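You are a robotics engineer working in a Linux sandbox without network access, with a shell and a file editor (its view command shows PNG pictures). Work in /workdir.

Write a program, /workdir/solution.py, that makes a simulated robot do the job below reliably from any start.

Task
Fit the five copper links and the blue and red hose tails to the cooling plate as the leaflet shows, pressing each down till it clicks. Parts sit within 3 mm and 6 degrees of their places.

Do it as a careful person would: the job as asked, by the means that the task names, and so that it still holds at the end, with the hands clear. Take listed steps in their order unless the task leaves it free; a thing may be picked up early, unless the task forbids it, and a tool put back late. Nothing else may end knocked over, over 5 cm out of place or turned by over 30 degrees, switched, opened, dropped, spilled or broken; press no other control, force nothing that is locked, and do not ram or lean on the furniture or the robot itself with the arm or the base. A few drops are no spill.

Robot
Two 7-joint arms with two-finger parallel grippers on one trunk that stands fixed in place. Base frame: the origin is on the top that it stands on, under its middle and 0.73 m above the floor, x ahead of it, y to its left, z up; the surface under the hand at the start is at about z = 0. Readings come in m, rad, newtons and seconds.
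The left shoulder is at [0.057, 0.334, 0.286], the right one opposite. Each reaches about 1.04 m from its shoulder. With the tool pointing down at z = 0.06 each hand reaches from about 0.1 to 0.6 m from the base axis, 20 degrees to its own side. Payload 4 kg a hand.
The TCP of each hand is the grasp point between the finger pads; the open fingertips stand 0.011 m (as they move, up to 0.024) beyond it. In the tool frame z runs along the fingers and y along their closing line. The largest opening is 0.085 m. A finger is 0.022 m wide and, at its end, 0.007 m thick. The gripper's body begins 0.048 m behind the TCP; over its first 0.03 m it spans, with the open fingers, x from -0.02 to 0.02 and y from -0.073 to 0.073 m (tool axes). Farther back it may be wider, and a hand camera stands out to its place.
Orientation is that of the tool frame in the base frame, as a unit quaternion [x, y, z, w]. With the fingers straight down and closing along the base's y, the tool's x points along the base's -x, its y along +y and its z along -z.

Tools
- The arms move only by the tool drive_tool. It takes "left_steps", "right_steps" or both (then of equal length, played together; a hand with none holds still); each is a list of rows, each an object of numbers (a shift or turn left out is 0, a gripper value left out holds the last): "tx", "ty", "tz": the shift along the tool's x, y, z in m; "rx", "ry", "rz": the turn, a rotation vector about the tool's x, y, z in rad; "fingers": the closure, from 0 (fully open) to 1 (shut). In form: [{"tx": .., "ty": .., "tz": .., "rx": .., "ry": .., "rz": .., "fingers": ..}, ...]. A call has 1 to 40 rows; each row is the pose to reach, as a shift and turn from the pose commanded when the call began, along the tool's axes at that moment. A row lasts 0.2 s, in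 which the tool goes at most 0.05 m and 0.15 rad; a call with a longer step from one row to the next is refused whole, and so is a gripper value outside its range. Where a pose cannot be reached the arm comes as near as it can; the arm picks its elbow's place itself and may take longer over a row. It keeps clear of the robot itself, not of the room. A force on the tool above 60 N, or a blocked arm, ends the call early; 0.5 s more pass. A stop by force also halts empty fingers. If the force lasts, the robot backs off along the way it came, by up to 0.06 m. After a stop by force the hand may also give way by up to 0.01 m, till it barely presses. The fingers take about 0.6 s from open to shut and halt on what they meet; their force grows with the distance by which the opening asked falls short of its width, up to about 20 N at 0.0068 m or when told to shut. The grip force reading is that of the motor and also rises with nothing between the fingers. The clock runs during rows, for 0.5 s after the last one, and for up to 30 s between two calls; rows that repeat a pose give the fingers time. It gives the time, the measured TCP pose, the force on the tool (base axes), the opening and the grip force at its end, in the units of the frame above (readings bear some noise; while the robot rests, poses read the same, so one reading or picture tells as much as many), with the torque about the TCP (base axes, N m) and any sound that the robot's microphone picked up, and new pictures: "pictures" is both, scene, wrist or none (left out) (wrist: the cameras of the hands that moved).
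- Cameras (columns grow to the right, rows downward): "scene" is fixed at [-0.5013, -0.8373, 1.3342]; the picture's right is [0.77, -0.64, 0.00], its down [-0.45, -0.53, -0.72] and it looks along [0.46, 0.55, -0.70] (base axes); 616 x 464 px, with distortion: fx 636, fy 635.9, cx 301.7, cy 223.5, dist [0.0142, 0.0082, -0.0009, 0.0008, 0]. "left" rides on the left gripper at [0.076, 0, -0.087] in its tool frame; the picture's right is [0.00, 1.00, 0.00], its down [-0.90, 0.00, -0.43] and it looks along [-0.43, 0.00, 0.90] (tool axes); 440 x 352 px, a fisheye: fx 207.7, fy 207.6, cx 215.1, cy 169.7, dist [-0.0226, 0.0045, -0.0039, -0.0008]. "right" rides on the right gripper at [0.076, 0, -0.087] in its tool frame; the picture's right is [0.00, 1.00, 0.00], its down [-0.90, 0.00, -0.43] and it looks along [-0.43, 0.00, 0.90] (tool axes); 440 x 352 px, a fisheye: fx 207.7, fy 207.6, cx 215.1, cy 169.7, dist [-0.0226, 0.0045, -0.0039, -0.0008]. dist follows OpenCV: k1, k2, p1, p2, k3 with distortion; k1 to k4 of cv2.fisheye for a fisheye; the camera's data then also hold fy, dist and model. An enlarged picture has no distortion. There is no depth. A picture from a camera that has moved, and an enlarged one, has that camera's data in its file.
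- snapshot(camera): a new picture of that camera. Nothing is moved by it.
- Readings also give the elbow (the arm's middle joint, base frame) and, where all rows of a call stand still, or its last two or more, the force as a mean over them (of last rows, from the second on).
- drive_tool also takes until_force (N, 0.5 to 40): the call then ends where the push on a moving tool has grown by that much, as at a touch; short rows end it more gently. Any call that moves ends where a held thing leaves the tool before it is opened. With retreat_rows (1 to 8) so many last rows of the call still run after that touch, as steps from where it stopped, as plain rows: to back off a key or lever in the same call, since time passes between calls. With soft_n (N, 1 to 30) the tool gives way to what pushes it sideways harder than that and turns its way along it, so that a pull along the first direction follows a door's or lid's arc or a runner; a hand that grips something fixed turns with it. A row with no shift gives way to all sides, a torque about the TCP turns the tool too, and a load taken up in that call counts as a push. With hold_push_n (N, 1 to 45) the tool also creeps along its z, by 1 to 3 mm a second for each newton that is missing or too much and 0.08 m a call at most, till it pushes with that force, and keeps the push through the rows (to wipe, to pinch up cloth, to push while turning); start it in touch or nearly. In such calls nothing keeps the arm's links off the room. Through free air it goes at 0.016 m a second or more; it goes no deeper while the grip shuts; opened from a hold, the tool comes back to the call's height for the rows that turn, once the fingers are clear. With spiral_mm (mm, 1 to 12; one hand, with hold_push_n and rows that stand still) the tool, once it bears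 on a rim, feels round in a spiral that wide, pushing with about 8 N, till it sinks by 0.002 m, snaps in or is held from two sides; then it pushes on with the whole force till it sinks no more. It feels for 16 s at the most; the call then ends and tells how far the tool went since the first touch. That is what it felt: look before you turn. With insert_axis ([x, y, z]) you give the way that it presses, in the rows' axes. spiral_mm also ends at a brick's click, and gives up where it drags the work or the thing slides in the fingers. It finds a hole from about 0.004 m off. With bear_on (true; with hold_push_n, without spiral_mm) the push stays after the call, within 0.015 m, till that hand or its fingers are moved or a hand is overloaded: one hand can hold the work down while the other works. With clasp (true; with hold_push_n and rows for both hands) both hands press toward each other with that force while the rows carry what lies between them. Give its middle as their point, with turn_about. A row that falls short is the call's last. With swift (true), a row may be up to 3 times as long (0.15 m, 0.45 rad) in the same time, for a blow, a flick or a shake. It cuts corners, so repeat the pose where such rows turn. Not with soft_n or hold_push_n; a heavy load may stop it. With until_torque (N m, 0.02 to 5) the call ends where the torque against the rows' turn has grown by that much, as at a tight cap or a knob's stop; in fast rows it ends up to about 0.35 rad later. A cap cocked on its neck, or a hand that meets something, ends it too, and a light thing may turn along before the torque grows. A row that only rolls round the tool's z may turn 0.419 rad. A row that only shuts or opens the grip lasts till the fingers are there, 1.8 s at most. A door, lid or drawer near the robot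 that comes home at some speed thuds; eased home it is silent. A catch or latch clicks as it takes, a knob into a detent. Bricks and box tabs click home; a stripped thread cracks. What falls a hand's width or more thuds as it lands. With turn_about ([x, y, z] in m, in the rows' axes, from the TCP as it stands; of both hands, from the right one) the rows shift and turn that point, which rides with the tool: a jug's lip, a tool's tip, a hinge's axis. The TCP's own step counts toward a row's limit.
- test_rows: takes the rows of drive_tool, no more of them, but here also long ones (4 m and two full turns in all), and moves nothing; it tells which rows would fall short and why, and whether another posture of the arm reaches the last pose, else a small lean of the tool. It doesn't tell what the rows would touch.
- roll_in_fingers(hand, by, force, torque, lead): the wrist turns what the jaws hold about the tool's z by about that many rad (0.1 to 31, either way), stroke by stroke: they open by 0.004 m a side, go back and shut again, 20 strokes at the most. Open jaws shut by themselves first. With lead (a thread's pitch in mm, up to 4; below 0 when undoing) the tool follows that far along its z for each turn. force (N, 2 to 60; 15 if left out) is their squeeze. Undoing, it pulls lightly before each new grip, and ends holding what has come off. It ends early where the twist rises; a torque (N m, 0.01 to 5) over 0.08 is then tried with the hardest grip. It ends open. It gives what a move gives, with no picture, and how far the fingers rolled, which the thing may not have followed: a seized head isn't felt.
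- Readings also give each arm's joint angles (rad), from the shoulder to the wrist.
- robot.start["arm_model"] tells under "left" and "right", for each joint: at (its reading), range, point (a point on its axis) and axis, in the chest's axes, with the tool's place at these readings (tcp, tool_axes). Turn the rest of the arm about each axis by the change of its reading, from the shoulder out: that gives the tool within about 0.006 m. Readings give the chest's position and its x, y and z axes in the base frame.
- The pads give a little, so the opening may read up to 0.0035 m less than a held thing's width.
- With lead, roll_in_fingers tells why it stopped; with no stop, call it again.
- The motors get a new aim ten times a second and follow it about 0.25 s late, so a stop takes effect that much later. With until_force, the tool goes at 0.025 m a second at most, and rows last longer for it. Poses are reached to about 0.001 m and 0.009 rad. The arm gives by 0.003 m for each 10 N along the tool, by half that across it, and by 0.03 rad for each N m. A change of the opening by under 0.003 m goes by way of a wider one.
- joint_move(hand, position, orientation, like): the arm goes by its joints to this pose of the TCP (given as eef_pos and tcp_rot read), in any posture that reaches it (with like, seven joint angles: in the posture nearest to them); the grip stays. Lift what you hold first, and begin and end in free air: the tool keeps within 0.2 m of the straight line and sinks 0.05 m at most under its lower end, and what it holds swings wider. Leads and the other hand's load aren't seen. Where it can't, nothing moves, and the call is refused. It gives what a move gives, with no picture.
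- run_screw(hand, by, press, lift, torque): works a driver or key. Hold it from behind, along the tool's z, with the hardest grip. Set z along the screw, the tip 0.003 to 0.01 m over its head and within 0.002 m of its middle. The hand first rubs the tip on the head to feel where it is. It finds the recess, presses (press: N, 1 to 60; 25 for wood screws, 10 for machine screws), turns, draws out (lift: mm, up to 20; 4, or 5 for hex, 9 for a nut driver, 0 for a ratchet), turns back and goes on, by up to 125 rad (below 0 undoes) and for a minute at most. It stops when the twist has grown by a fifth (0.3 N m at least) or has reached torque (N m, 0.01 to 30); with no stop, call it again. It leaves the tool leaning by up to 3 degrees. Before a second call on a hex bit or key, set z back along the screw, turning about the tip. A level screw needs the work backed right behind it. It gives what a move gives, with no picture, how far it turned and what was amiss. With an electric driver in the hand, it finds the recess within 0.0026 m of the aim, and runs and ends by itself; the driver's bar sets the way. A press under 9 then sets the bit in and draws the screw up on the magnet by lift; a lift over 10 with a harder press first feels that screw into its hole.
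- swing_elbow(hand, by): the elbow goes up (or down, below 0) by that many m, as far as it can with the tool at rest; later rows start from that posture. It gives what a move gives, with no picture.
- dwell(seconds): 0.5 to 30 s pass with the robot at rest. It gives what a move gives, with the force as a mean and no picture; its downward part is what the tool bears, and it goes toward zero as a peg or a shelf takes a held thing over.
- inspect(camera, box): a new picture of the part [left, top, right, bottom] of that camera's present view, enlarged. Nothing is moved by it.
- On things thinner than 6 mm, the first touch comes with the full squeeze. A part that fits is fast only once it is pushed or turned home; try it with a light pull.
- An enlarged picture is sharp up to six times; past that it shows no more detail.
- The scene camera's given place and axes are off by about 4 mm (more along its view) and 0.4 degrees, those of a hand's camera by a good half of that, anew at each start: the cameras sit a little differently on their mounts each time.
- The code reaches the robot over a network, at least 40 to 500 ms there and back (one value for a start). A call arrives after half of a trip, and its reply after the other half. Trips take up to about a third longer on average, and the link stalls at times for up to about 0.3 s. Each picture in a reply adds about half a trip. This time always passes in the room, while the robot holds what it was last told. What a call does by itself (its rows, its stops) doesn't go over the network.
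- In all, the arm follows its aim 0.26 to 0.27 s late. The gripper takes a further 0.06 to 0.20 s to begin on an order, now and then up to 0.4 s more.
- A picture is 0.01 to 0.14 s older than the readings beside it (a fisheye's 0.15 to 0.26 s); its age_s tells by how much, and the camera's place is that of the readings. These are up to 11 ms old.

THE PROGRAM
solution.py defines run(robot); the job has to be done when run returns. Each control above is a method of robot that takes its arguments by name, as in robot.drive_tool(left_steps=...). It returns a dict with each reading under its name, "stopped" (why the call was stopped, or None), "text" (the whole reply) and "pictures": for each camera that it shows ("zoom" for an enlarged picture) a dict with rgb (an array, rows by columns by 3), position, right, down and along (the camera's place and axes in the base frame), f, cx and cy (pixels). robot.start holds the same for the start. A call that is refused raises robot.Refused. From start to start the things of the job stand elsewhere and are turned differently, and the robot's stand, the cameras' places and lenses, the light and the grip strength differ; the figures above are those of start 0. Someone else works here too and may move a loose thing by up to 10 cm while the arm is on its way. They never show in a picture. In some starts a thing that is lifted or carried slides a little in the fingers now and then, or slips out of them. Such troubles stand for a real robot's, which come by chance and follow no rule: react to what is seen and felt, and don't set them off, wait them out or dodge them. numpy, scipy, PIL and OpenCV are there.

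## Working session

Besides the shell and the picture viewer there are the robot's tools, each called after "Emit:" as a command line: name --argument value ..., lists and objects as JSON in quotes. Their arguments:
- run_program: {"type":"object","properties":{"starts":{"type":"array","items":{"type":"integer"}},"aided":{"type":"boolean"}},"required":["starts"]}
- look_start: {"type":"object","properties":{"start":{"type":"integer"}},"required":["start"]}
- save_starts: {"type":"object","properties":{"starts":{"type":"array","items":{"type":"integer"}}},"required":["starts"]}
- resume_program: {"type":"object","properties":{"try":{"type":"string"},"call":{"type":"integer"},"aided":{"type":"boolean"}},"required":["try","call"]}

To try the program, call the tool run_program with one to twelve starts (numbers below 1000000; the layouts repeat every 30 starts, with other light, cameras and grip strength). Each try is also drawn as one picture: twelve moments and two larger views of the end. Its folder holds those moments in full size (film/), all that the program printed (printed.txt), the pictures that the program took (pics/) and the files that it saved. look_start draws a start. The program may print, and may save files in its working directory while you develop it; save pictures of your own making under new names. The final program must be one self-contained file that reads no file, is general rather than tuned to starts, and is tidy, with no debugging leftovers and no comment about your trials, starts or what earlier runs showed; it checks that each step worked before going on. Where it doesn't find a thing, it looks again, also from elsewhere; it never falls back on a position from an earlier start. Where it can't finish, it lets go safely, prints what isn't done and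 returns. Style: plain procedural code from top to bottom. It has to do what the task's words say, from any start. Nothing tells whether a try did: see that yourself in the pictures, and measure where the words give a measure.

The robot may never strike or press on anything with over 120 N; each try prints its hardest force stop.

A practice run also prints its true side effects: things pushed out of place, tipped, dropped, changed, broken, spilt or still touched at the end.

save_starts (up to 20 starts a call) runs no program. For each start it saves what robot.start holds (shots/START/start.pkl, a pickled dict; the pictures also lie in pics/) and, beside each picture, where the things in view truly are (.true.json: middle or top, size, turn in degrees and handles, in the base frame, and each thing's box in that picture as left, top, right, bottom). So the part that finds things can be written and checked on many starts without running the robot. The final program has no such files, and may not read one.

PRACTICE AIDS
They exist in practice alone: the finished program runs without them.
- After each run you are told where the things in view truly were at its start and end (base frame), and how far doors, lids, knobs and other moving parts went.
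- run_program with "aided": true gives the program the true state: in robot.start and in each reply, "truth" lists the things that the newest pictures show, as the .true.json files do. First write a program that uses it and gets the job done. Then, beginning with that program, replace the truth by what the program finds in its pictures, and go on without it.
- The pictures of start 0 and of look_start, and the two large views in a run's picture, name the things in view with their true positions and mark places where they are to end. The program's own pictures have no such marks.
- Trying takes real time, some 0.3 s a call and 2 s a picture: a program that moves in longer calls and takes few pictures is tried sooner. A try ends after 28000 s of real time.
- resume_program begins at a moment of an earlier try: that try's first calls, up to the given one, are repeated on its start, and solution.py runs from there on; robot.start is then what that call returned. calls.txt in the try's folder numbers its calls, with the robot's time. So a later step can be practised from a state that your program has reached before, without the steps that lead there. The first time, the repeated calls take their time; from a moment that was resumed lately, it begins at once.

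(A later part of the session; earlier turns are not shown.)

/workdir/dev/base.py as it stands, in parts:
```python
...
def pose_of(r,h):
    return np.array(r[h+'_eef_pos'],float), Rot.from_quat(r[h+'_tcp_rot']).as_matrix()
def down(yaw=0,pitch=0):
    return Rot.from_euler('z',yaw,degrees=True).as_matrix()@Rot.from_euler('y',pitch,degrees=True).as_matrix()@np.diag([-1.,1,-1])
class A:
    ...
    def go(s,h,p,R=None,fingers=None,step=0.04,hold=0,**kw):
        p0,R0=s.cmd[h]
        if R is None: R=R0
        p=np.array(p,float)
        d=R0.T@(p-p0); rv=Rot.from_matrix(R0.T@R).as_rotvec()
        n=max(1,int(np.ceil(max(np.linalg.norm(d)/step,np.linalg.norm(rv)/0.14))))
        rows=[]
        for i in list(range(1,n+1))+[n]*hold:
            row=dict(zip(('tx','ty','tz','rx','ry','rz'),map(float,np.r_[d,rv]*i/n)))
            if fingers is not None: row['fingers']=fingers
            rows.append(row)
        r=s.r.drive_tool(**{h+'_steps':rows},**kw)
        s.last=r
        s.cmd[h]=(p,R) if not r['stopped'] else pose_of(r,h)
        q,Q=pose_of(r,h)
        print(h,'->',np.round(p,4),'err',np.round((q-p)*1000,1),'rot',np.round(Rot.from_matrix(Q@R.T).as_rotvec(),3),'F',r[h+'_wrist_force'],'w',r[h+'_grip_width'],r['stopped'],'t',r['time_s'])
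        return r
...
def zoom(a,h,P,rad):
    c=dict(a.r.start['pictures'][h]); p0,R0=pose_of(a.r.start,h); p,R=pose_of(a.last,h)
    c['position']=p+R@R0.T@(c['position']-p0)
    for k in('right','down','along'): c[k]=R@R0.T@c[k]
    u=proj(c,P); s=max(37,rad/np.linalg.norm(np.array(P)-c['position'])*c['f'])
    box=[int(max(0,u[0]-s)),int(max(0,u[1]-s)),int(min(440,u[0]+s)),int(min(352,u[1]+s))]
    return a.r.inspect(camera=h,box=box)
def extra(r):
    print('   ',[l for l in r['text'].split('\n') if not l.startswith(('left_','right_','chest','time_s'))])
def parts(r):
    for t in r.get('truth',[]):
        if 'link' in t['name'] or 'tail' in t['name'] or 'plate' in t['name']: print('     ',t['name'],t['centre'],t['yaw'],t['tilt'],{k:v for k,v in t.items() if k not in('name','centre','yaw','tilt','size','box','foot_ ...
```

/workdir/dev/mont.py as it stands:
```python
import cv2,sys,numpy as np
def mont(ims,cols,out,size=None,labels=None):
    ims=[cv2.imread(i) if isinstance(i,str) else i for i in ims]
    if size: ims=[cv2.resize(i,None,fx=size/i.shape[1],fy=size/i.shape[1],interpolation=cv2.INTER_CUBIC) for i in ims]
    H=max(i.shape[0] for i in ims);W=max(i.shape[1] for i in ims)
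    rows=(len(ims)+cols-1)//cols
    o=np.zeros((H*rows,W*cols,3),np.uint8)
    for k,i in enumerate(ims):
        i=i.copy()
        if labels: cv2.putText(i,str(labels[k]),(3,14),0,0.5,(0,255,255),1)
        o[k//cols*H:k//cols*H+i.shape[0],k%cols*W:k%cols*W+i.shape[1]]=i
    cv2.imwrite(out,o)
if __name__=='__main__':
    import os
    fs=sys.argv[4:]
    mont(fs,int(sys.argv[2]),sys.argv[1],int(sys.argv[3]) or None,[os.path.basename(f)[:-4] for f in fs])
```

```bash
cd /workdir; sed -i "s/s.cmd\[h\]=(p,R) if not r\['stopped'\] else pose_of(r,h)/s.cmd[h]=(p,R) if not r['stopped'] and np.linalg.norm(pose_of(r,h)[0]-p)<0.02 else pose_of(r,h)/" dev/base.py
sed -i "s/'chest','time_s'/'chest','time_s','left joints','right joints'/" dev/base.py
cat dev/base.py > solution.py; cat >> solution.py <<'E'
def run(robot):
    a=A(robot)
    a.go('right',[0.35,-0.25,0.25],down(0,0))
    G=np.array([0.437,0.36,0.0665])
    a.go('left',G+[0,0,0.1],down(49),fingers=0.6)
    r=a.go('left',G+[0,0,0.034],hold=2)
    r=a.go('left',G,step=0.015,hold=1)
    zoom(a,'left',G-[0,0,0.02],0.05)
    r=a.go('left',G,fingers=1.0,hold=3); print(r['left_grip_force'])
    r=a.go('left',G+[0,0,0.1],hold=2); print(r['left_mean force'])
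    zoom(a,'left',G+[0,0,0.08],0.05)
    T=np.array([0.348,0.055+0.046,0.072+0.0545])
    r=a.go('left',T+[0,0,0.045],down(90),hold=2)
    r=a.go('right',[0.22,-0.03,0.14],down(0,-30))
    r=a.go('left',T+[0,0,0.006],hold=2,pictures='wrist'); parts(r)
    zoom(a,'left',T-[0,0,0.035],0.05)
    zoom(a,'right',T-[0,0,0.035],0.05)
    for dz in range(2,-40,-2):
        r=a.go('left',T+[0,0,dz/1000],hold=2); print('    M',r['left_moment'],r['left_mean force'],end=''); extra(r)
        if r['left_wrist_force'][2]>40 or r['stopped']: break
    zoom(a,'left',T-[0,0,0.05],0.05)
    zoom(a,'right',T-[0,0,0.05],0.05)
    r=a.go('left',a.cmd['left'][0],fingers=0.6,hold=3)
    r=a.go('left',T+[0,0,0.05],hold=1,pictures='wrist'); parts(r)
    zoom(a,'right',T-[0,0,0.05],0.05)
E
```

```text
(no output)
```

Emit:
run_program --starts '[0]' --aided true

```text
start 0: the program ran to its end; ended at 46 s after 39 calls; force stops 0; side effects: none; picture: runs/006_start0/film.png
truly, at the start (base frame, m): copper link middle [0.437, 0.36, 0.042], turned -131.0 degrees; copper link middle [0.18, 0.03, 0.03], turned -49.0 degrees; copper link middle [0.238, 0.372, 0.042], turned -124.0 degrees; copper link middle [0.469, -0.183, 0.037], turned 1.0 degrees; copper link middle [0.16, -0.137, 0.009], turned 101.0 degrees; blue hose tail middle [0.441, -0.086, 0.038], turned -20.0 degrees; red hose tail middle [0.421, -0.291, 0.038], turned 38.0 degrees; leaflet middle [0.597, 0.131, 0.133], turned -91.0 degrees; orange polishing cloth middle [0.566, 0.501, 0.021]; cooling plate middle [0.313, 0.055, 0.042], turned -90.0 degrees; cooling kit board middle [0.343, 0.055, 0.018], turned -90.0 degrees; blue t-shirt middle [0.605, -0.342, 0.044]
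truly, at the end (base frame, m): copper link middle [0.347, 0.101, 0.085], turned -90.0 degrees; copper link middle [0.18, 0.03, 0.03], turned -49.0 degrees; copper link middle [0.238, 0.372, 0.042], turned -124.0 degrees; copper link middle [0.469, -0.186, 0.037], turned 1.0 degrees; copper link middle [0.16, -0.137, 0.009], turned 101.0 degrees; blue hose tail middle [0.441, -0.086, 0.038], turned -20.0 degrees; red hose tail middle [0.421, -0.291, 0.038], turned 38.0 degrees; cooling plate middle [0.313, 0.055, 0.042], turned -90.0 degrees; cooling kit board middle [0.343, 0.055, 0.018], turned -90.0 degrees; leaflet middle [0.597, 0.131, 0.133], turned -91.0 degrees
 -1.3  7.1] rot [-0.006 -0.008 -0.003] F [0.0, -0.4, 16.1] w 0.0096 None t 30.1
    M [-0.04, 0.03, 0.03] [0.99, -0.48, 15.0]    []
left -> [0.348  0.101  0.1065] err [ 1.6 -1.3  6.8] rot [-0.003 -0.008 -0.003] F [2.0, -1.3, 13.6] w 0.0105 None t 31.3
    M [-0.02, -0.02, 0.04] [1.79, -0.56, 14.88]    []
left -> [0.348  0.101  0.1045] err [ 0.4 -0.6  2.9] rot [-0.001 -0.004 -0.003] F [0.5, 0.3, 5.9] w 0.0112 None t 32.5
    M [0.0, 0.0, -0.02] [0.34, -0.05, 6.13]    []
left -> [0.348  0.101  0.1025] err [ 0.6 -0.6  3.4] rot [-0.001 -0.004 -0.003] F [0.0, 0.3, 7.0] w 0.0079 None t 33.6
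    M [-0.05, -0.02, 0.02] [0.14, 0.41, 7.0]    []
left -> [0.348  0.101  0.1005] err [ 1.5 -0.6  5.1] rot [-0.003 -0.006 -0.003] F [1.1, 1.2, 11.3] w 0.0079 None t 34.8
    M [-0.08, 0.03, 0.0] [1.12, 1.29, 11.73]    []
left -> [0.348  0.101  0.0985] err [-0.3 -1.1  0.2] rot [-0.004 -0.001 -0.003] F [-0.1, -1.8, -0.5] w 0.0079 None t 36.0
    M [-0.08, 0.0, 0.04] [0.85, -1.25, 2.2]    []
left -> [0.348  0.101  0.0965] err [-0.2 -1.   0.7] rot [-0.001 -0.001 -0.003] F [0.3, -2.1, -0.1] w 0.0079 None t 37.2
    M [-0.06, 0.01, 0.02] [0.41, -2.15, -0.83]    []
left -> [0.348  0.101  0.0945] err [-0.3 -0.7  0.7] rot [-0.004 -0.001 -0.003] F [0.5, -4.0, -0.7] w 0.0079 None t 38.4
    M [-0.07, 0.02, 0.03] [0.84, -3.34, -0.38]    []
left -> [0.348  0.101  0.0925] err [-0.2 -0.7  0.3] rot [-0.    -0.003 -0.003] F [0.0, -0.5, -2.1] w 0.0079 None t 39.6
    M [-0.01, -0.03, 0.01] [0.26, -1.58, -0.83]    []
left -> [0.348  0.101  0.0905] err [-0.4 -0.6 -0.2] rot [-0.    -0.003 -0.003] F [-0.1, -1.3, 0.0] w 0.0079 None t 40.8
    M [-0.04, -0.03, 0.01] [0.42, -1.05, -1.24]    []
left -> [0.348  0.101  0.0885] err [-0.3 -1.   0.6] rot [-0.    -0.003 -0.003] F [1.1, 0.1, -0.2] w 0.0079 None t 42.0
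    M [0.05, 0.01, 0.0] [0.0, -0.45, -0.1]    []
left -> [0.348  0.101  0.0885] err [-0.3 -0.6 -0.3] rot [-0.    -0.003 -0.003] F [-0.4, -0.7, 0.1] w 0.0332 None t 44.0
left -> [0.348  0.101  0.1765] err [-1.2 -1.3  1.6] rot [-0.    -0.003 -0.003] F [0.5, -0.3, 0.7] w 0.0332 None t 45.4
      copper link [0.347, 0.101, 0.085] -90.0 0 {}
      copper link [0.18, 0.03, 0.03] -49.0 0 {}
      copper link [0.238, 0.372, 0.042] -124.0 0 {}
      copper link [0.469, -0.186, 0.037] 1.0 16 {}
      copper link [0.16, -0.137, 0.009] 101.0 98 {}
      blue hose tail [0.441, -0.086, 0.038] -20.0 0 {}
      red hose tail [0.421, -0.291, 0.038] 38.0 0 {}
      cooling plate [0.313, 0.055, 0.042] -90.0 0 {}
```

```bash
cd /workdir; R=$(ls -d runs/* | tail -1); cut -c1-170 $R/printed.txt | grep -v '^      '; python3 dev/mont.py pics/b.png 4 440 $R/pics/*zoom.png
```

```text
right -> [ 0.35 -0.25  0.25] err [ 0.4 -1.1 -0.2] rot [ 0.002 -0.004  0.   ] F [-0.3, 0.3, -0.7] w 0.0851 None t 1.8
left -> [0.437  0.36   0.1665] err [-0.2  0.3 -0.8] rot [ 0.002 -0.004  0.005] F [-1.0, 0.4, 0.4] w 0.0337 None t 3.8
left -> [0.437  0.36   0.1005] err [-0.3  0.2  0.6] rot [ 0.001 -0.002  0.001] F [-0.2, 0.2, 0.9] w 0.0337 None t 5.2
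left -> [0.437  0.36   0.0665] err [-0.8 -0.9  0.9] rot [ 0.001 -0.002  0.001] F [0.2, -0.1, 0.6] w 0.0337 None t 6.5
left -> [0.437  0.36   0.0665] err [-0.8 -0.9  1.1] rot [ 0.001 -0.002  0.001] F [1.1, 0.2, -0.3] w 0.0098 None t 8.5
20.1
left -> [0.437  0.36   0.1665] err [-0.4  0.5  1.4] rot [ 0.001 -0.002  0.001] F [-0.3, -0.2, -1.4] w 0.0098 None t 10.1
[-0.27, -0.1, -0.55]
left -> [0.348  0.101  0.1715] err [ 0.1  0.4 -1.2] rot [-0.    -0.003 -0.003] F [0.2, 0.0, -0.8] w 0.0098 None t 12.5
right -> [ 0.22 -0.03  0.14] err [ 2.7  2.  -0.8] rot [-0.005 -0.    -0.003] F [0.6, 0.3, -0.3] w 0.0851 None t 15.5
left -> [0.348  0.101  0.1325] err [0.4 1.7 0. ] rot [-0.    -0.003 -0.003] F [-0.2, -0.5, -0.2] w 0.0098 None t 16.7
left -> [0.348  0.101  0.1285] err [0.3 1.1 0. ] rot [-0.    -0.003 -0.003] F [-0.4, -0.3, -1.7] w 0.0098 None t 18.2
    M [0.05, 0.02, -0.03] [-0.09, 0.03, -1.36]    []
left -> [0.348  0.101  0.1265] err [1.1 0.5 1.4] rot [-0.    -0.003 -0.003] F [0.6, 1.3, 0.1] w 0.0098 None t 19.4
    M [0.04, 0.03, 0.01] [0.03, 0.06, 0.33]    []
left -> [0.348  0.101  0.1245] err [1.1 0.5 3.4] rot [-0.    -0.003 -0.003] F [-0.8, 1.9, 4.3] w 0.0098 None t 20.6
    M [0.04, 0.08, -0.03] [-0.61, 0.93, 4.99]    []
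left -> [0.348  0.101  0.1225] err [1.  0.5 5.4] rot [-0.    -0.006 -0.003] F [0.8, 2.4, 9.8] w 0.0098 None t 21.8
    M [0.03, -0.01, -0.03] [0.35, 1.97, 9.49]    []
left -> [0.348  0.101  0.1205] err [1.1 0.4 7.3] rot [-0.    -0.006 -0.001] F [-0.6, 3.0, 14.7] w 0.0098 None t 22.9
    M [0.08, 0.02, 0.01] [-0.06, 3.1, 14.18]    []
left -> [0.348  0.101  0.1185] err [1.5 0.1 7.7] rot [-0.001 -0.007 -0.003] F [0.2, 2.2, 15.4] w 0.0098 None t 24.1
    M [0.01, 0.08, 0.0] [0.18, 2.19, 15.61]    []
left -> [0.348  0.101  0.1165] err [ 1.1 -0.2  7.2] rot [-0.001 -0.007 -0.003] F [1.1, 2.2, 16.3] w 0.0098 None t 25.3
    M [-0.02, 0.02, -0.01] [1.04, 1.84, 15.6]    []
left -> [0.348  0.101  0.1145] err [ 1.2 -0.7  7. ] rot [-0.001 -0.007 -0.003] F [0.9, 2.5, 17.2] w 0.0098 None t 26.5
    M [-0.01, 0.03, -0.01] [0.98, 2.38, 16.24]    []
left -> [0.348  0.101  0.1125] err [ 1.2 -1.2  6.6] rot [-0.003 -0.006 -0.003] F [0.4, 3.5, 15.0] w 0.0091 None t 27.7
    M [-0.05, 0.08, -0.01] [0.06, 2.82, 14.57]    []
left -> [0.348  0.101  0.1105] err [ 1.5 -1.2  8.1] rot [-0.004 -0.007 -0.001] F [0.8, 2.1, 16.8] w 0.0096 None t 28.9
    M [0.01, 0.06, 0.04] [0.22, 1.85, 16.35]    []
left -> [0.348  0.101  0.1085] err [ 1.6 -1.3  7.1] rot [-0.006 -0.008 -0.003] F [0.0, -0.4, 16.1] w 0.0096 None t 30.1
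    M [-0.04, 0.03, 0.03] [0.99, -0.48, 15.0]    []
left -> [0.348  0.101  0.1065] err [ 1.6 -1.3  6.8] rot [-0.003 -0.008 -0.003] F [2.0, -1.3, 13.6] w 0.0105 None t 31.3
    M [-0.02, -0.02, 0.04] [1.79, -0.56, 14.88]    []
left -> [0.348  0.101  0.1045] err [ 0.4 -0.6  2.9] rot [-0.001 -0.004 -0.003] F [0.5, 0.3, 5.9] w 0.0112 None t 32.5
    M [0.0, 0.0, -0.02] [0.34, -0.05, 6.13]    []
left -> [0.348  0.101  0.1025] err [ 0.6 -0.6  3.4] rot [-0.001 -0.004 -0.003] F [0.0, 0.3, 7.0] w 0.0079 None t 33.6
    M [-0.05, -0.02, 0.02] [0.14, 0.41, 7.0]    []
left -> [0.348  0.101  0.1005] err [ 1.5 -0.6  5.1] rot [-0.003 -0.006 -0.003] F [1.1, 1.2, 11.3] w 0.0079 None t 34.8
    M [-0.08, 0.03, 0.0] [1.12, 1.29, 11.73]    []
left -> [0.348  0.101  0.0985] err [-0.3 -1.1  0.2] rot [-0.004 -0.001 -0.003] F [-0.1, -1.8, -0.5] w 0.0079 None t 36.0
    M [-0.08, 0.0, 0.04] [0.85, -1.25, 2.2]    []
left -> [0.348  0.101  0.0965] err [-0.2 -1.   0.7] rot [-0.001 -0.001 -0.003] F [0.3, -2.1, -0.1] w 0.0079 None t 37.2
    M [-0.06, 0.01, 0.02] [0.41, -2.15, -0.83]    []
left -> [0.348  0.101  0.0945] err [-0.3 -0.7  0.7] rot [-0.004 -0.001 -0.003] F [0.5, -4.0, -0.7] w 0.0079 None t 38.4
    M [-0.07, 0.02, 0.03] [0.84, -3.34, -0.38]    []
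left -> [0.348  0.101  0.0925] err [-0.2 -0.7  0.3] rot [-0.    -0.003 -0.003] F [0.0, -0.5, -2.1] w 0.0079 None t 39.6
    M [-0.01, -0.03, 0.01] [0.26, -1.58, -0.83]    []
left -> [0.348  0.101  0.0905] err [-0.4 -0.6 -0.2] rot [-0.    -0.003 -0.003] F [-0.1, -1.3, 0.0] w 0.0079 None t 40.8
    M [-0.04, -0.03, 0.01] [0.42, -1.05, -1.24]    []
left -> [0.348  0.101  0.0885] err [-0.3 -1.   0.6] rot [-0.    -0.003 -0.003] F [1.1, 0.1, -0.2] w 0.0079 None t 42.0
    M [0.05, 0.01, 0.0] [0.0, -0.45, -0.1]    []
left -> [0.348  0.101  0.0885] err [-0.3 -0.6 -0.3] rot [-0.    -0.003 -0.003] F [-0.4, -0.7, 0.1] w 0.0332 None t 44.0
left -> [0.348  0.101  0.1765] err [-1.2 -1.3  1.6] rot [-0.    -0.003 -0.003] F [0.5, -0.3, 0.7] w 0.0332 None t 45.4
```

View /workdir/pics/b.png

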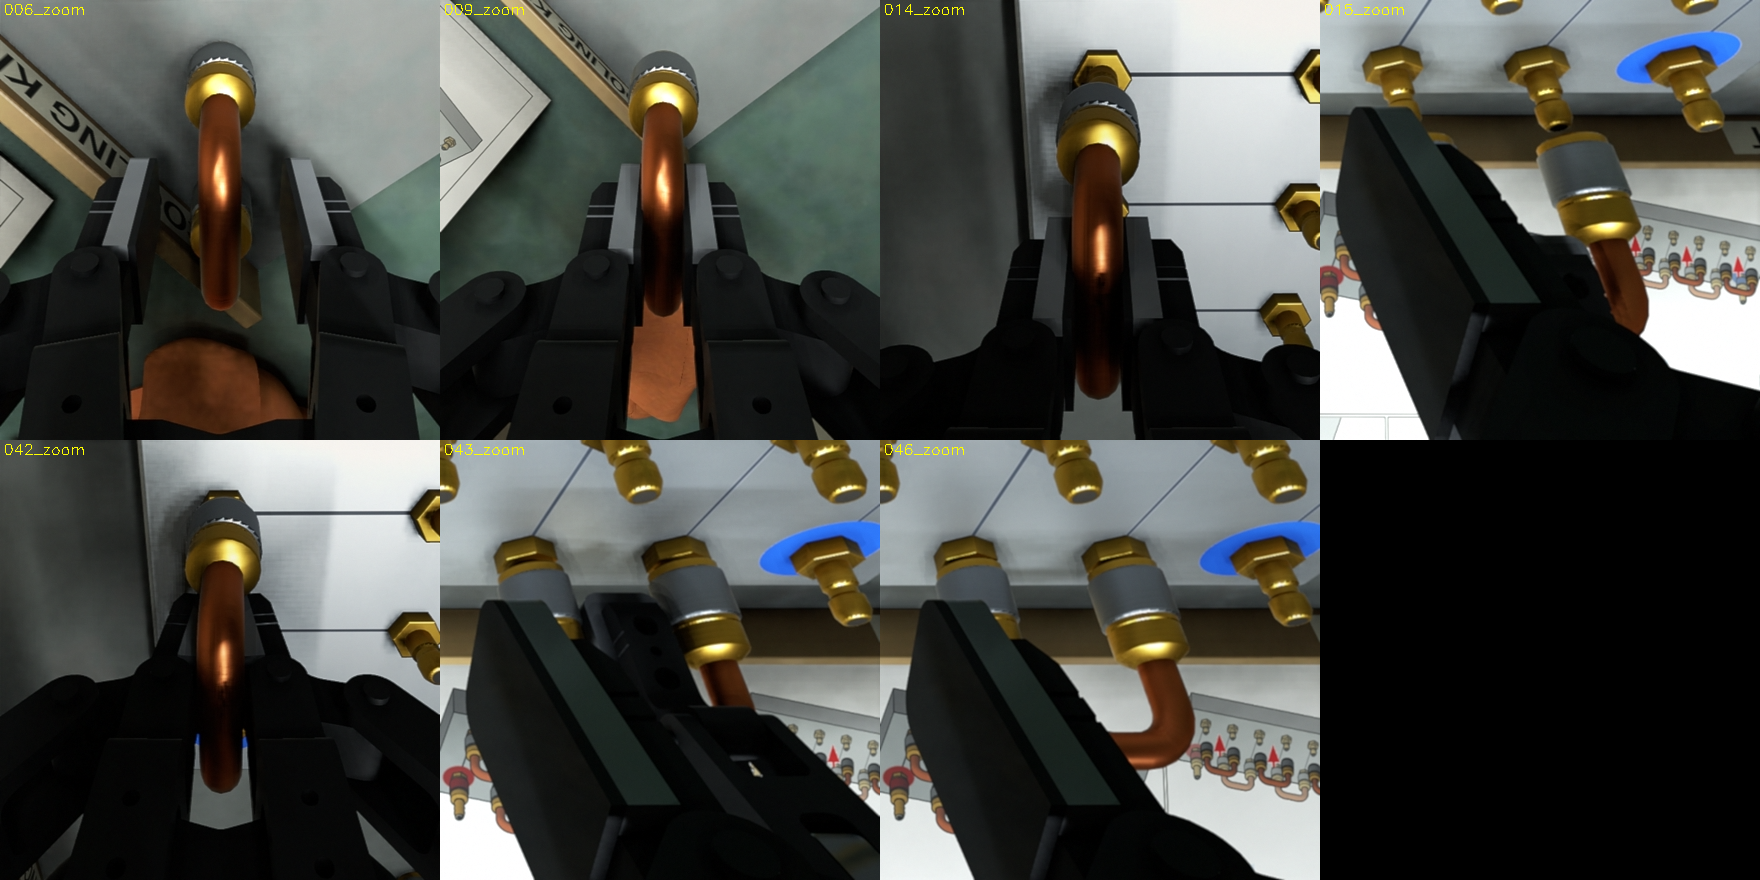

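```bash
cd /workdir; cat dev/base.py > solution.py; cat >> solution.py <<'E'
def run(robot):
    a=A(robot)
    T=np.array([0.3475,0.101,0.115])
    r=a.go('left',T+[0,0,0.04],fingers=1.0,hold=4)
    r=a.go('left',T+[0,0,0.015],until_force=4); extra(r)
    p=a.cmd['left'][0]
    for dz in range(0,-24,-2):
        r=a.go('left',p+[0,0,dz/1000],hold=2); print('    M',r['left_moment'],r['left_mean force'],end=''); extra(r)
        if r['left_wrist_force'][2]>45 or r['stopped']: break
    r=a.go('left',T+[0,0,0.05],hold=1,pictures='wrist'); parts(r)
    print([k for k in r])
E
```

```text
(no output)
```

Emit:
resume_program --try "runs/006_start0" --call 38 --aided true

```text
start 0: the program ran to its end; ended at 63 s after 14 calls; force stops 0; side effects: none; picture: runs/007_start0/film.png
truly, at the start (base frame, m): copper link middle [0.437, 0.36, 0.042], turned -131.0 degrees; copper link middle [0.18, 0.03, 0.03], turned -49.0 degrees; copper link middle [0.238, 0.372, 0.042], turned -124.0 degrees; copper link middle [0.469, -0.183, 0.037], turned 1.0 degrees; copper link middle [0.16, -0.137, 0.009], turned 101.0 degrees; blue hose tail middle [0.441, -0.086, 0.038], turned -20.0 degrees; red hose tail middle [0.421, -0.291, 0.038], turned 38.0 degrees; leaflet middle [0.597, 0.131, 0.133], turned -91.0 degrees; orange polishing cloth middle [0.566, 0.501, 0.021]; cooling plate middle [0.313, 0.055, 0.042], turned -90.0 degrees; cooling kit board middle [0.343, 0.055, 0.018], turned -90.0 degrees; blue t-shirt middle [0.605, -0.342, 0.044]
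truly, at the end (base frame, m): copper link middle [0.347, 0.101, 0.084], turned -90.0 degrees; copper link middle [0.18, 0.03, 0.03], turned -49.0 degrees; copper link middle [0.238, 0.372, 0.042], turned -124.0 degrees; copper link middle [0.469, -0.186, 0.037], turned 1.0 degrees; copper link middle [0.16, -0.137, 0.009], turned 101.0 degrees; blue hose tail middle [0.441, -0.086, 0.038], turned -20.0 degrees; red hose tail middle [0.421, -0.291, 0.038], turned 38.0 degrees; cooling plate middle [0.313, 0.055, 0.042], turned -90.0 degrees; cooling kit board middle [0.343, 0.055, 0.018], turned -90.0 degrees; leaflet middle [0.597, 0.131, 0.133], turned -91.0 degrees
] [-1.97, -0.03, 5.76]    []
left -> [0.3481 0.1002 0.1336] err [-0.4  0.6  3.5] rot [-0.003 -0.003 -0.003] F [-3.8, 0.3, 12.7] w 0.0 None t 52.5
    M [0.03, 0.09, 0.03] [-3.05, 0.47, 12.34]    []
left -> [0.3481 0.1002 0.1316] err [-0.5  0.6  5.5] rot [-0.003 -0.003 -0.003] F [-2.7, 0.4, 15.0] w 0.0 None t 53.7
    M [-0.01, 0.04, 0.01] [-2.34, -0.11, 14.13]    []
left -> [0.3481 0.1002 0.1296] err [-0.5  0.6  7.5] rot [-0.003 -0.003 -0.003] F [-4.0, 0.3, 20.0] w 0.0 None t 54.9
    M [0.0, 0.1, -0.01] [-3.65, 0.69, 19.65]    []
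left -> [0.3481 0.1002 0.1276] err [-0.4  0.6  9.5] rot [-0.003 -0.006 -0.003] F [-3.2, 0.9, 24.8] w 0.0 None t 56.1
    M [0.07, 0.15, 0.04] [-4.13, 1.62, 23.86]    []
left -> [0.3481 0.1002 0.1256] err [-0.4  0.5 11.5] rot [-0.003 -0.006 -0.003] F [-4.5, 2.6, 28.7] w 0.0 None t 57.3
    M [0.04, 0.1, 0.02] [-5.31, 3.01, 29.09]    []
left -> [0.3481 0.1002 0.1236] err [-0.3  0.5 13.4] rot [ 0.    -0.003 -0.003] F [-7.5, 4.3, 34.6] w 0.0 None t 58.5
    M [0.07, 0.23, 0.06] [-6.92, 4.75, 34.82]    []
left -> [0.3481 0.1002 0.1216] err [-0.3  0.5 15.4] rot [-0.001 -0.007 -0.003] F [-6.1, 3.7, 39.0] w 0.0 None t 59.7
    M [0.1, 0.19, 0.03] [-6.56, 4.2, 38.71]    []
left -> [0.3481 0.1002 0.1196] err [-0.2  0.4 17.4] rot [ 0.    -0.006 -0.003] F [-7.9, 6.5, 43.7] w 0.0 None t 60.9
    M [0.09, 0.24, 0.01] [-8.61, 6.34, 44.7]    []
left -> [0.3481 0.1002 0.1176] err [-0.2  0.4 19.4] rot [ 0.    -0.008 -0.003] F [-8.6, 5.9, 48.1] w 0.0 None t 62.0
    M [0.1, 0.17, 0.01] [-7.98, 6.57, 48.74]    []
left -> [0.3475 0.101  0.165 ] err [-0.6  1.8 -1.2] rot [-0.001 -0.001 -0.   ] F [-0.2, -0.8, -0.3] w 0.0 None t 63.2
      copper link [0.347, 0.101, 0.084] -90.0 0 {}
      copper link [0.18, 0.03, 0.03] -49.0 0 {}
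      copper link [0.238, 0.372, 0.042] -124.0 0 {}
      copper link [0.469, -0.186, 0.037] 1.0 16 {}
      copper link [0.16, -0.137, 0.009] 101.0 98 {}
      blue hose tail [0.441, -0.086, 0.038] -20.0 0 {}
      red hose tail [0.421, -0.291, 0.038] 38.0 0 {}
      cooling plate [0.313, 0.055, 0.042] -90.0 0 {}
['stopped', 'text', 'time_s', 'left_eef_pos', 'left_tcp_rot', 'left_wrist_force', 'left_moment', 'left_grip_width', 'left_grip_force', 'left_joint angles', 'left_elbow', 'right_eef_pos', 'right_tcp_rot', 'right_wrist_force', 'right_moment', 'right_grip_width', 'right_grip_force', 'right_joint angles', 'right_elbow', "left joints allow a turn about the tool's z of", 'chest position', 'chest axes', 'truth', 'pictures']
```

```bash
cd /workdir; R=$(ls -d runs/* | tail -1); cut -c1-250 $R/printed.txt | head -32
```

```text
left -> [0.3475 0.101  0.155 ] err [-0.4 -0.2 -0.1] rot [0. 0. 0.] F [-0.3, -0.5, -0.1] w 0.0 None t 47.4
left -> [0.3475 0.101  0.13  ] err [ 0.6 -0.8  7.6] rot [0. 0. 0.] F [-0.2, -0.2, 1.2] w 0.0 stopped in row 1 (left hand): the force on the tool changed by as much as was asked; the commanded pose now lies on the row's line, as far along as the tool 
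    ['heard: snap', "stopped in row 1 (left hand): the force on the tool changed by as much as was asked; the commanded pose now lies on the row's line, as far along as the tool got"]
left -> [0.3481 0.1002 0.1376] err [-0.8  0.7  0.1] rot [0. 0. 0.] F [0.5, 0.2, -1.1] w 0.0 None t 50.2
    M [0.0, -0.01, -0.02] [-0.09, -0.23, -0.01]    []
left -> [0.3481 0.1002 0.1356] err [-0.4  0.6  1.6] rot [-0.003  0.    -0.003] F [-1.7, 0.1, 4.8] w 0.0 None t 51.4
    M [-0.04, 0.09, 0.03] [-1.97, -0.03, 5.76]    []
left -> [0.3481 0.1002 0.1336] err [-0.4  0.6  3.5] rot [-0.003 -0.003 -0.003] F [-3.8, 0.3, 12.7] w 0.0 None t 52.5
    M [0.03, 0.09, 0.03] [-3.05, 0.47, 12.34]    []
left -> [0.3481 0.1002 0.1316] err [-0.5  0.6  5.5] rot [-0.003 -0.003 -0.003] F [-2.7, 0.4, 15.0] w 0.0 None t 53.7
    M [-0.01, 0.04, 0.01] [-2.34, -0.11, 14.13]    []
left -> [0.3481 0.1002 0.1296] err [-0.5  0.6  7.5] rot [-0.003 -0.003 -0.003] F [-4.0, 0.3, 20.0] w 0.0 None t 54.9
    M [0.0, 0.1, -0.01] [-3.65, 0.69, 19.65]    []
left -> [0.3481 0.1002 0.1276] err [-0.4  0.6  9.5] rot [-0.003 -0.006 -0.003] F [-3.2, 0.9, 24.8] w 0.0 None t 56.1
    M [0.07, 0.15, 0.04] [-4.13, 1.62, 23.86]    []
left -> [0.3481 0.1002 0.1256] err [-0.4  0.5 11.5] rot [-0.003 -0.006 -0.003] F [-4.5, 2.6, 28.7] w 0.0 None t 57.3
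    M [0.04, 0.1, 0.02] [-5.31, 3.01, 29.09]    []
left -> [0.3481 0.1002 0.1236] err [-0.3  0.5 13.4] rot [ 0.    -0.003 -0.003] F [-7.5, 4.3, 34.6] w 0.0 None t 58.5
    M [0.07, 0.23, 0.06] [-6.92, 4.75, 34.82]    []
left -> [0.3481 0.1002 0.1216] err [-0.3  0.5 15.4] rot [-0.001 -0.007 -0.003] F [-6.1, 3.7, 39.0] w 0.0 None t 59.7
    M [0.1, 0.19, 0.03] [-6.56, 4.2, 38.71]    []
left -> [0.3481 0.1002 0.1196] err [-0.2  0.4 17.4] rot [ 0.    -0.006 -0.003] F [-7.9, 6.5, 43.7] w 0.0 None t 60.9
    M [0.09, 0.24, 0.01] [-8.61, 6.34, 44.7]    []
left -> [0.3481 0.1002 0.1176] err [-0.2  0.4 19.4] rot [ 0.    -0.008 -0.003] F [-8.6, 5.9, 48.1] w 0.0 None t 62.0
    M [0.1, 0.17, 0.01] [-7.98, 6.57, 48.74]    []
left -> [0.3475 0.101  0.165 ] err [-0.6  1.8 -1.2] rot [-0.001 -0.001 -0.   ] F [-0.2, -0.8, -0.3] w 0.0 None t 63.2
      copper link [0.347, 0.101, 0.084] -90.0 0 {}
      copper link [0.18, 0.03, 0.03] -49.0 0 {}
      copper link [0.238, 0.372, 0.042] -124.0 0 {}
      copper link [0.469, -0.186, 0.037] 1.0 16 {}
      copper link [0.16, -0.137, 0.009] 101.0 98 {}
      blue hose tail [0.441, -0.086, 0.038] -20.0 0 {}
```

```bash
cd /workdir; sed -i "s/^        print(h,'->'/        if getattr(s,'v',1): print(h,'->'/" dev/base.py; sed -i "s/r\['stopped'\],'t'/(r['stopped'] or '')[:70],r.get('heard'),'t'/" dev/base.py
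cat dev/base.py > solution.py; cat >> solution.py <<'E'
def trial(a,h,T,offs):
    a.v=0
    for o in offs:
        o=np.array([o[0],o[1],0])/1000
        r=a.go(h,T+o+[0,0,0.004],hold=1)
        p0=pose_of(r,h)[0]
        r=a.go(h,T+o+[0,0,-0.010],until_force=4,step=0.002)
        p=pose_of(r,h)[0]
        print('off',o[:2]*1000,'above',np.round((p0-T)*1000,1),'end',np.round((p-T)*1000,1),r[h+'_wrist_force'],r[h+'_moment'],bool(r['stopped']),r.get('heard'))
        r=a.go(h,np.r_[p[:2],T[2]+0.004],hold=0,step=0.005)
    a.v=1
def run(robot):
    a=A(robot)
    a.go('right',[0.35,-0.25,0.25],down(0,0))
    G=np.array([0.437,0.36,0.0665])
    a.go('left',G+[0,0,0.1],down(49),fingers=0.6)
    r=a.go('left',G+[0,0,0.034],hold=2)
    r=a.go('left',G,step=0.015,hold=1)
    r=a.go('left',G,fingers=1.0,hold=3)
    r=a.go('left',G+[0,0,0.1],hold=2)
    T=np.array([0.3475,0.055+0.046,0.072+0.0545])
    r=a.go('left',T+[0,0,0.045],down(90),hold=2)
    trial(a,'left',T,[(x,0) for x in(0,-.5,.5,-1,1,-1.5,1.5,-2,2,-3,3)]+[(0,y) for y in (-.5,.5,-1,1,-1.5,1.5,-2,2,-3,3)])
    r=a.go('left',T+[0.002,0.002,0.002],hold=1)
    r=a.go('left',a.cmd['left'][0],hold=2,hold_push_n=10,spiral_mm=4); extra(r)
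    r=a.go('left',pose_of(r,'left')[0],fingers=0.6,hold=3)
    r=a.go('left',T+[0,0,0.08],hold=1,pictures='wrist'); parts(r)
    r=a.go('left',[0.4,0.35,0.25])
    G=np.array([0.421,-0.291,0.062])
    a.go('right',G+[0,0,0.1],down(-90),fingers=0.6)
    r=a.go('right',G+[0,0,0.034],hold=2)
    r=a.go('right',G,step=0.015,hold=1)
    zoom(a,'right',G-[0,0,0.02],0.04)
    r=a.go('right',G,fingers=1.0,hold=3)
    r=a.go('right',G+[0,0,0.1],hold=2)
    zoom(a,'right',G+[0,0,0.08],0.04)
    T=np.array([0.3475,0.055-0.115,0.072+0.050])
    r=a.go('right',T+[0,0,0.045],down(0),hold=2)
    trial(a,'right',T,[(x,0) for x in(0,-.5,.5,-1,1,-1.5,1.5,-2,2,-3,3)]+[(0,y) for y in (-.5,.5,-1,1,-1.5,1.5,-2,2,-3,3)])
    r=a.go('right',T+[0.002,0.002,0.002],hold=1)
    zoom(a,'right',T-[0,0,0.03],0.04)
    r=a.go('right',a.cmd['right'][0],hold=2,hold_push_n=10,spiral_mm=4); extra(r)
    r=a.go('right',pose_of(r,'right')[0],fingers=0.6,hold=3)
    r=a.go('right',T+[0,0,0.05],hold=1,pictures='wrist'); parts(r)
E
```

```text
(no output)
```

Emit:
run_program --starts '[0]' --aided true

```text
start 0: the program ran to its end; ended at 211 s after 151 calls; force stops 0; side effects: none; picture: runs/008_start0/film.png
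truly, at the start (base frame, m): copper link middle [0.437, 0.36, 0.042], turned -131.0 degrees; copper link middle [0.18, 0.03, 0.03], turned -49.0 degrees; copper link middle [0.238, 0.372, 0.042], turned -124.0 degrees; copper link middle [0.469, -0.183, 0.037], turned 1.0 degrees; copper link middle [0.16, -0.137, 0.009], turned 101.0 degrees; blue hose tail middle [0.441, -0.086, 0.038], turned -20.0 degrees; red hose tail middle [0.421, -0.291, 0.038], turned 38.0 degrees; leaflet middle [0.597, 0.131, 0.133], turned -91.0 degrees; orange polishing cloth middle [0.566, 0.501, 0.021]; cooling plate middle [0.313, 0.055, 0.042], turned -90.0 degrees; cooling kit board middle [0.343, 0.055, 0.018], turned -90.0 degrees; blue t-shirt middle [0.605, -0.342, 0.044]
truly, at the end (base frame, m): copper link middle [0.347, 0.101, 0.084], turned -90.0 degrees; copper link middle [0.18, 0.03, 0.03], turned -49.0 degrees; copper link middle [0.238, 0.372, 0.042], turned -124.0 degrees; copper link middle [0.469, -0.18, 0.037], turned 0.0 degrees; copper link middle [0.16, -0.137, 0.009], turned 101.0 degrees; blue hose tail middle [0.441, -0.086, 0.038], turned -20.0 degrees; red hose tail middle [0.347, -0.06, 0.081], turned 131.0 degrees; cooling plate middle [0.313, 0.055, 0.042], turned -90.0 degrees; cooling kit board middle [0.343, 0.055, 0.018], turned -90.0 degrees; leaflet middle [0.597, 0.131, 0.133], turned -91.0 degrees; orange polishing cloth middle [0.566, 0.501, 0.021]; blue t-shirt middle [0.605, -0.342, 0.044]
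 [-0.2, -1.1, -0.2] [-0.01, 0.02, 0.0] True None
off [-3.  0.] above [-3.1  0.1  3.9] end [-3.   0.2  3.3] [0.4, -0.2, -0.3] [-0.02, 0.01, 0.02] True None
off [3. 0.] above [ 2.8 -0.8  4.7] end [ 2.7 -1.   3.6] [-0.5, -0.4, 1.0] [0.01, 0.02, 0.02] True None
off [ 0.  -0.5] above [-0.2 -1.1  4.1] end [ -0.4   0.  -10.4] [-0.4, -0.3, -0.2] [-0.03, -0.02, -0.02] False None
off [0.  0.5] above [-0.2  1.   3.5] end [ 0.4  0.9 -8.8] [-1.9, -3.0, -0.1] [-0.12, 0.07, -0.01] False None
off [ 0. -1.] above [ 0.7 -0.2  4.3] end [  0.    0.  -10.2] [0.2, 1.3, -1.0] [0.04, -0.03, 0.0] False None
off [0. 1.] above [0.2 0.7 3.7] end [-0.1  0.8 -9.5] [0.7, -0.2, -1.3] [-0.03, -0.05, -0.03] False None
off [ 0.  -1.5] above [ 0.2 -0.3  4.3] end [ 0.1 -0.6 -9.6] [1.5, 2.1, 0.6] [0.1, -0.03, 0.0] False None
off [0.  1.5] above [0.7 1.7 4.4] end [ 0.5  1.3 -9. ] [0.4, -3.7, 1.1] [-0.19, -0.01, -0.02] False None
off [ 0. -2.] above [-0.1 -1.8  5.2] end [ 0.1 -0.7 -9. ] [2.2, 2.0, -0.1] [0.13, -0.05, -0.01] False None
off [0. 2.] above [0.7 2.1 4.3] end [0.9 2.  3.2] [0.0, 0.2, -0.3] [-0.05, -0.01, 0.0] True None
off [ 0. -3.] above [-1.3 -3.4  4.4] end [-1.5 -3.3  3.5] [-0.3, 0.0, 0.2] [0.02, 0.01, 0.02] True None
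off [0. 3.] above [0.7 3.  4. ] end [0.8 3.  3.6] [-0.8, 0.0, -0.2] [0.01, 0.04, 0.02] True None
right -> [ 0.3495 -0.058   0.124 ] err [-0.2  1.   1.5] rot [ 0.002 -0.002  0.   ] F [0.4, 0.2, 2.2] w 0.0107  None t 202.9
right -> [ 0.3495 -0.058   0.124 ] err [ -1.8  -1.9 -16.4] rot [ 0.006 -0.008 -0.002] F [-0.4, 0.6, 0.1] w 0.0107 stopped in row 3 (right hand): it sank and bears again, or is held fro snap t 207.8
    ['the right tool went since the first touch: [-0.0016, -0.0028, -0.0178]', 'heard: snap', 'stopped in row 3 (right hand): it sank and bears again, or is held from two sides; the commanded pose is now the measured one']
right -> [ 0.3477 -0.0599  0.1076] err [0. 0. 0.] rot [0. 0. 0.] F [-0.6, 0.0, -0.1] w 0.0338  None t 209.4
right -> [ 0.3475 -0.06    0.172 ] err [-0.2 -0.6 -1.2] rot [-0.    -0.002 -0.   ] F [0.5, 0.8, 0.3] w 0.0338  None t 210.6
      copper link [0.347, 0.101, 0.084] -90.0 0 {}
      copper link [0.18, 0.03, 0.03] -49.0 0 {}
      copper link [0.238, 0.372, 0.042] -124.0 0 {}
      copper link [0.469, -0.18, 0.037] 0.0 16 {}
      copper link [0.16, -0.137, 0.009] 101.0 98 {}
      blue hose tail [0.441, -0.086, 0.038] -20.0 0 {}
      red hose tail [0.347, -0.06, 0.081] 131.0 0 {}
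      cooling plate [0.313, 0.055, 0.042] -90.0 0 {}
```

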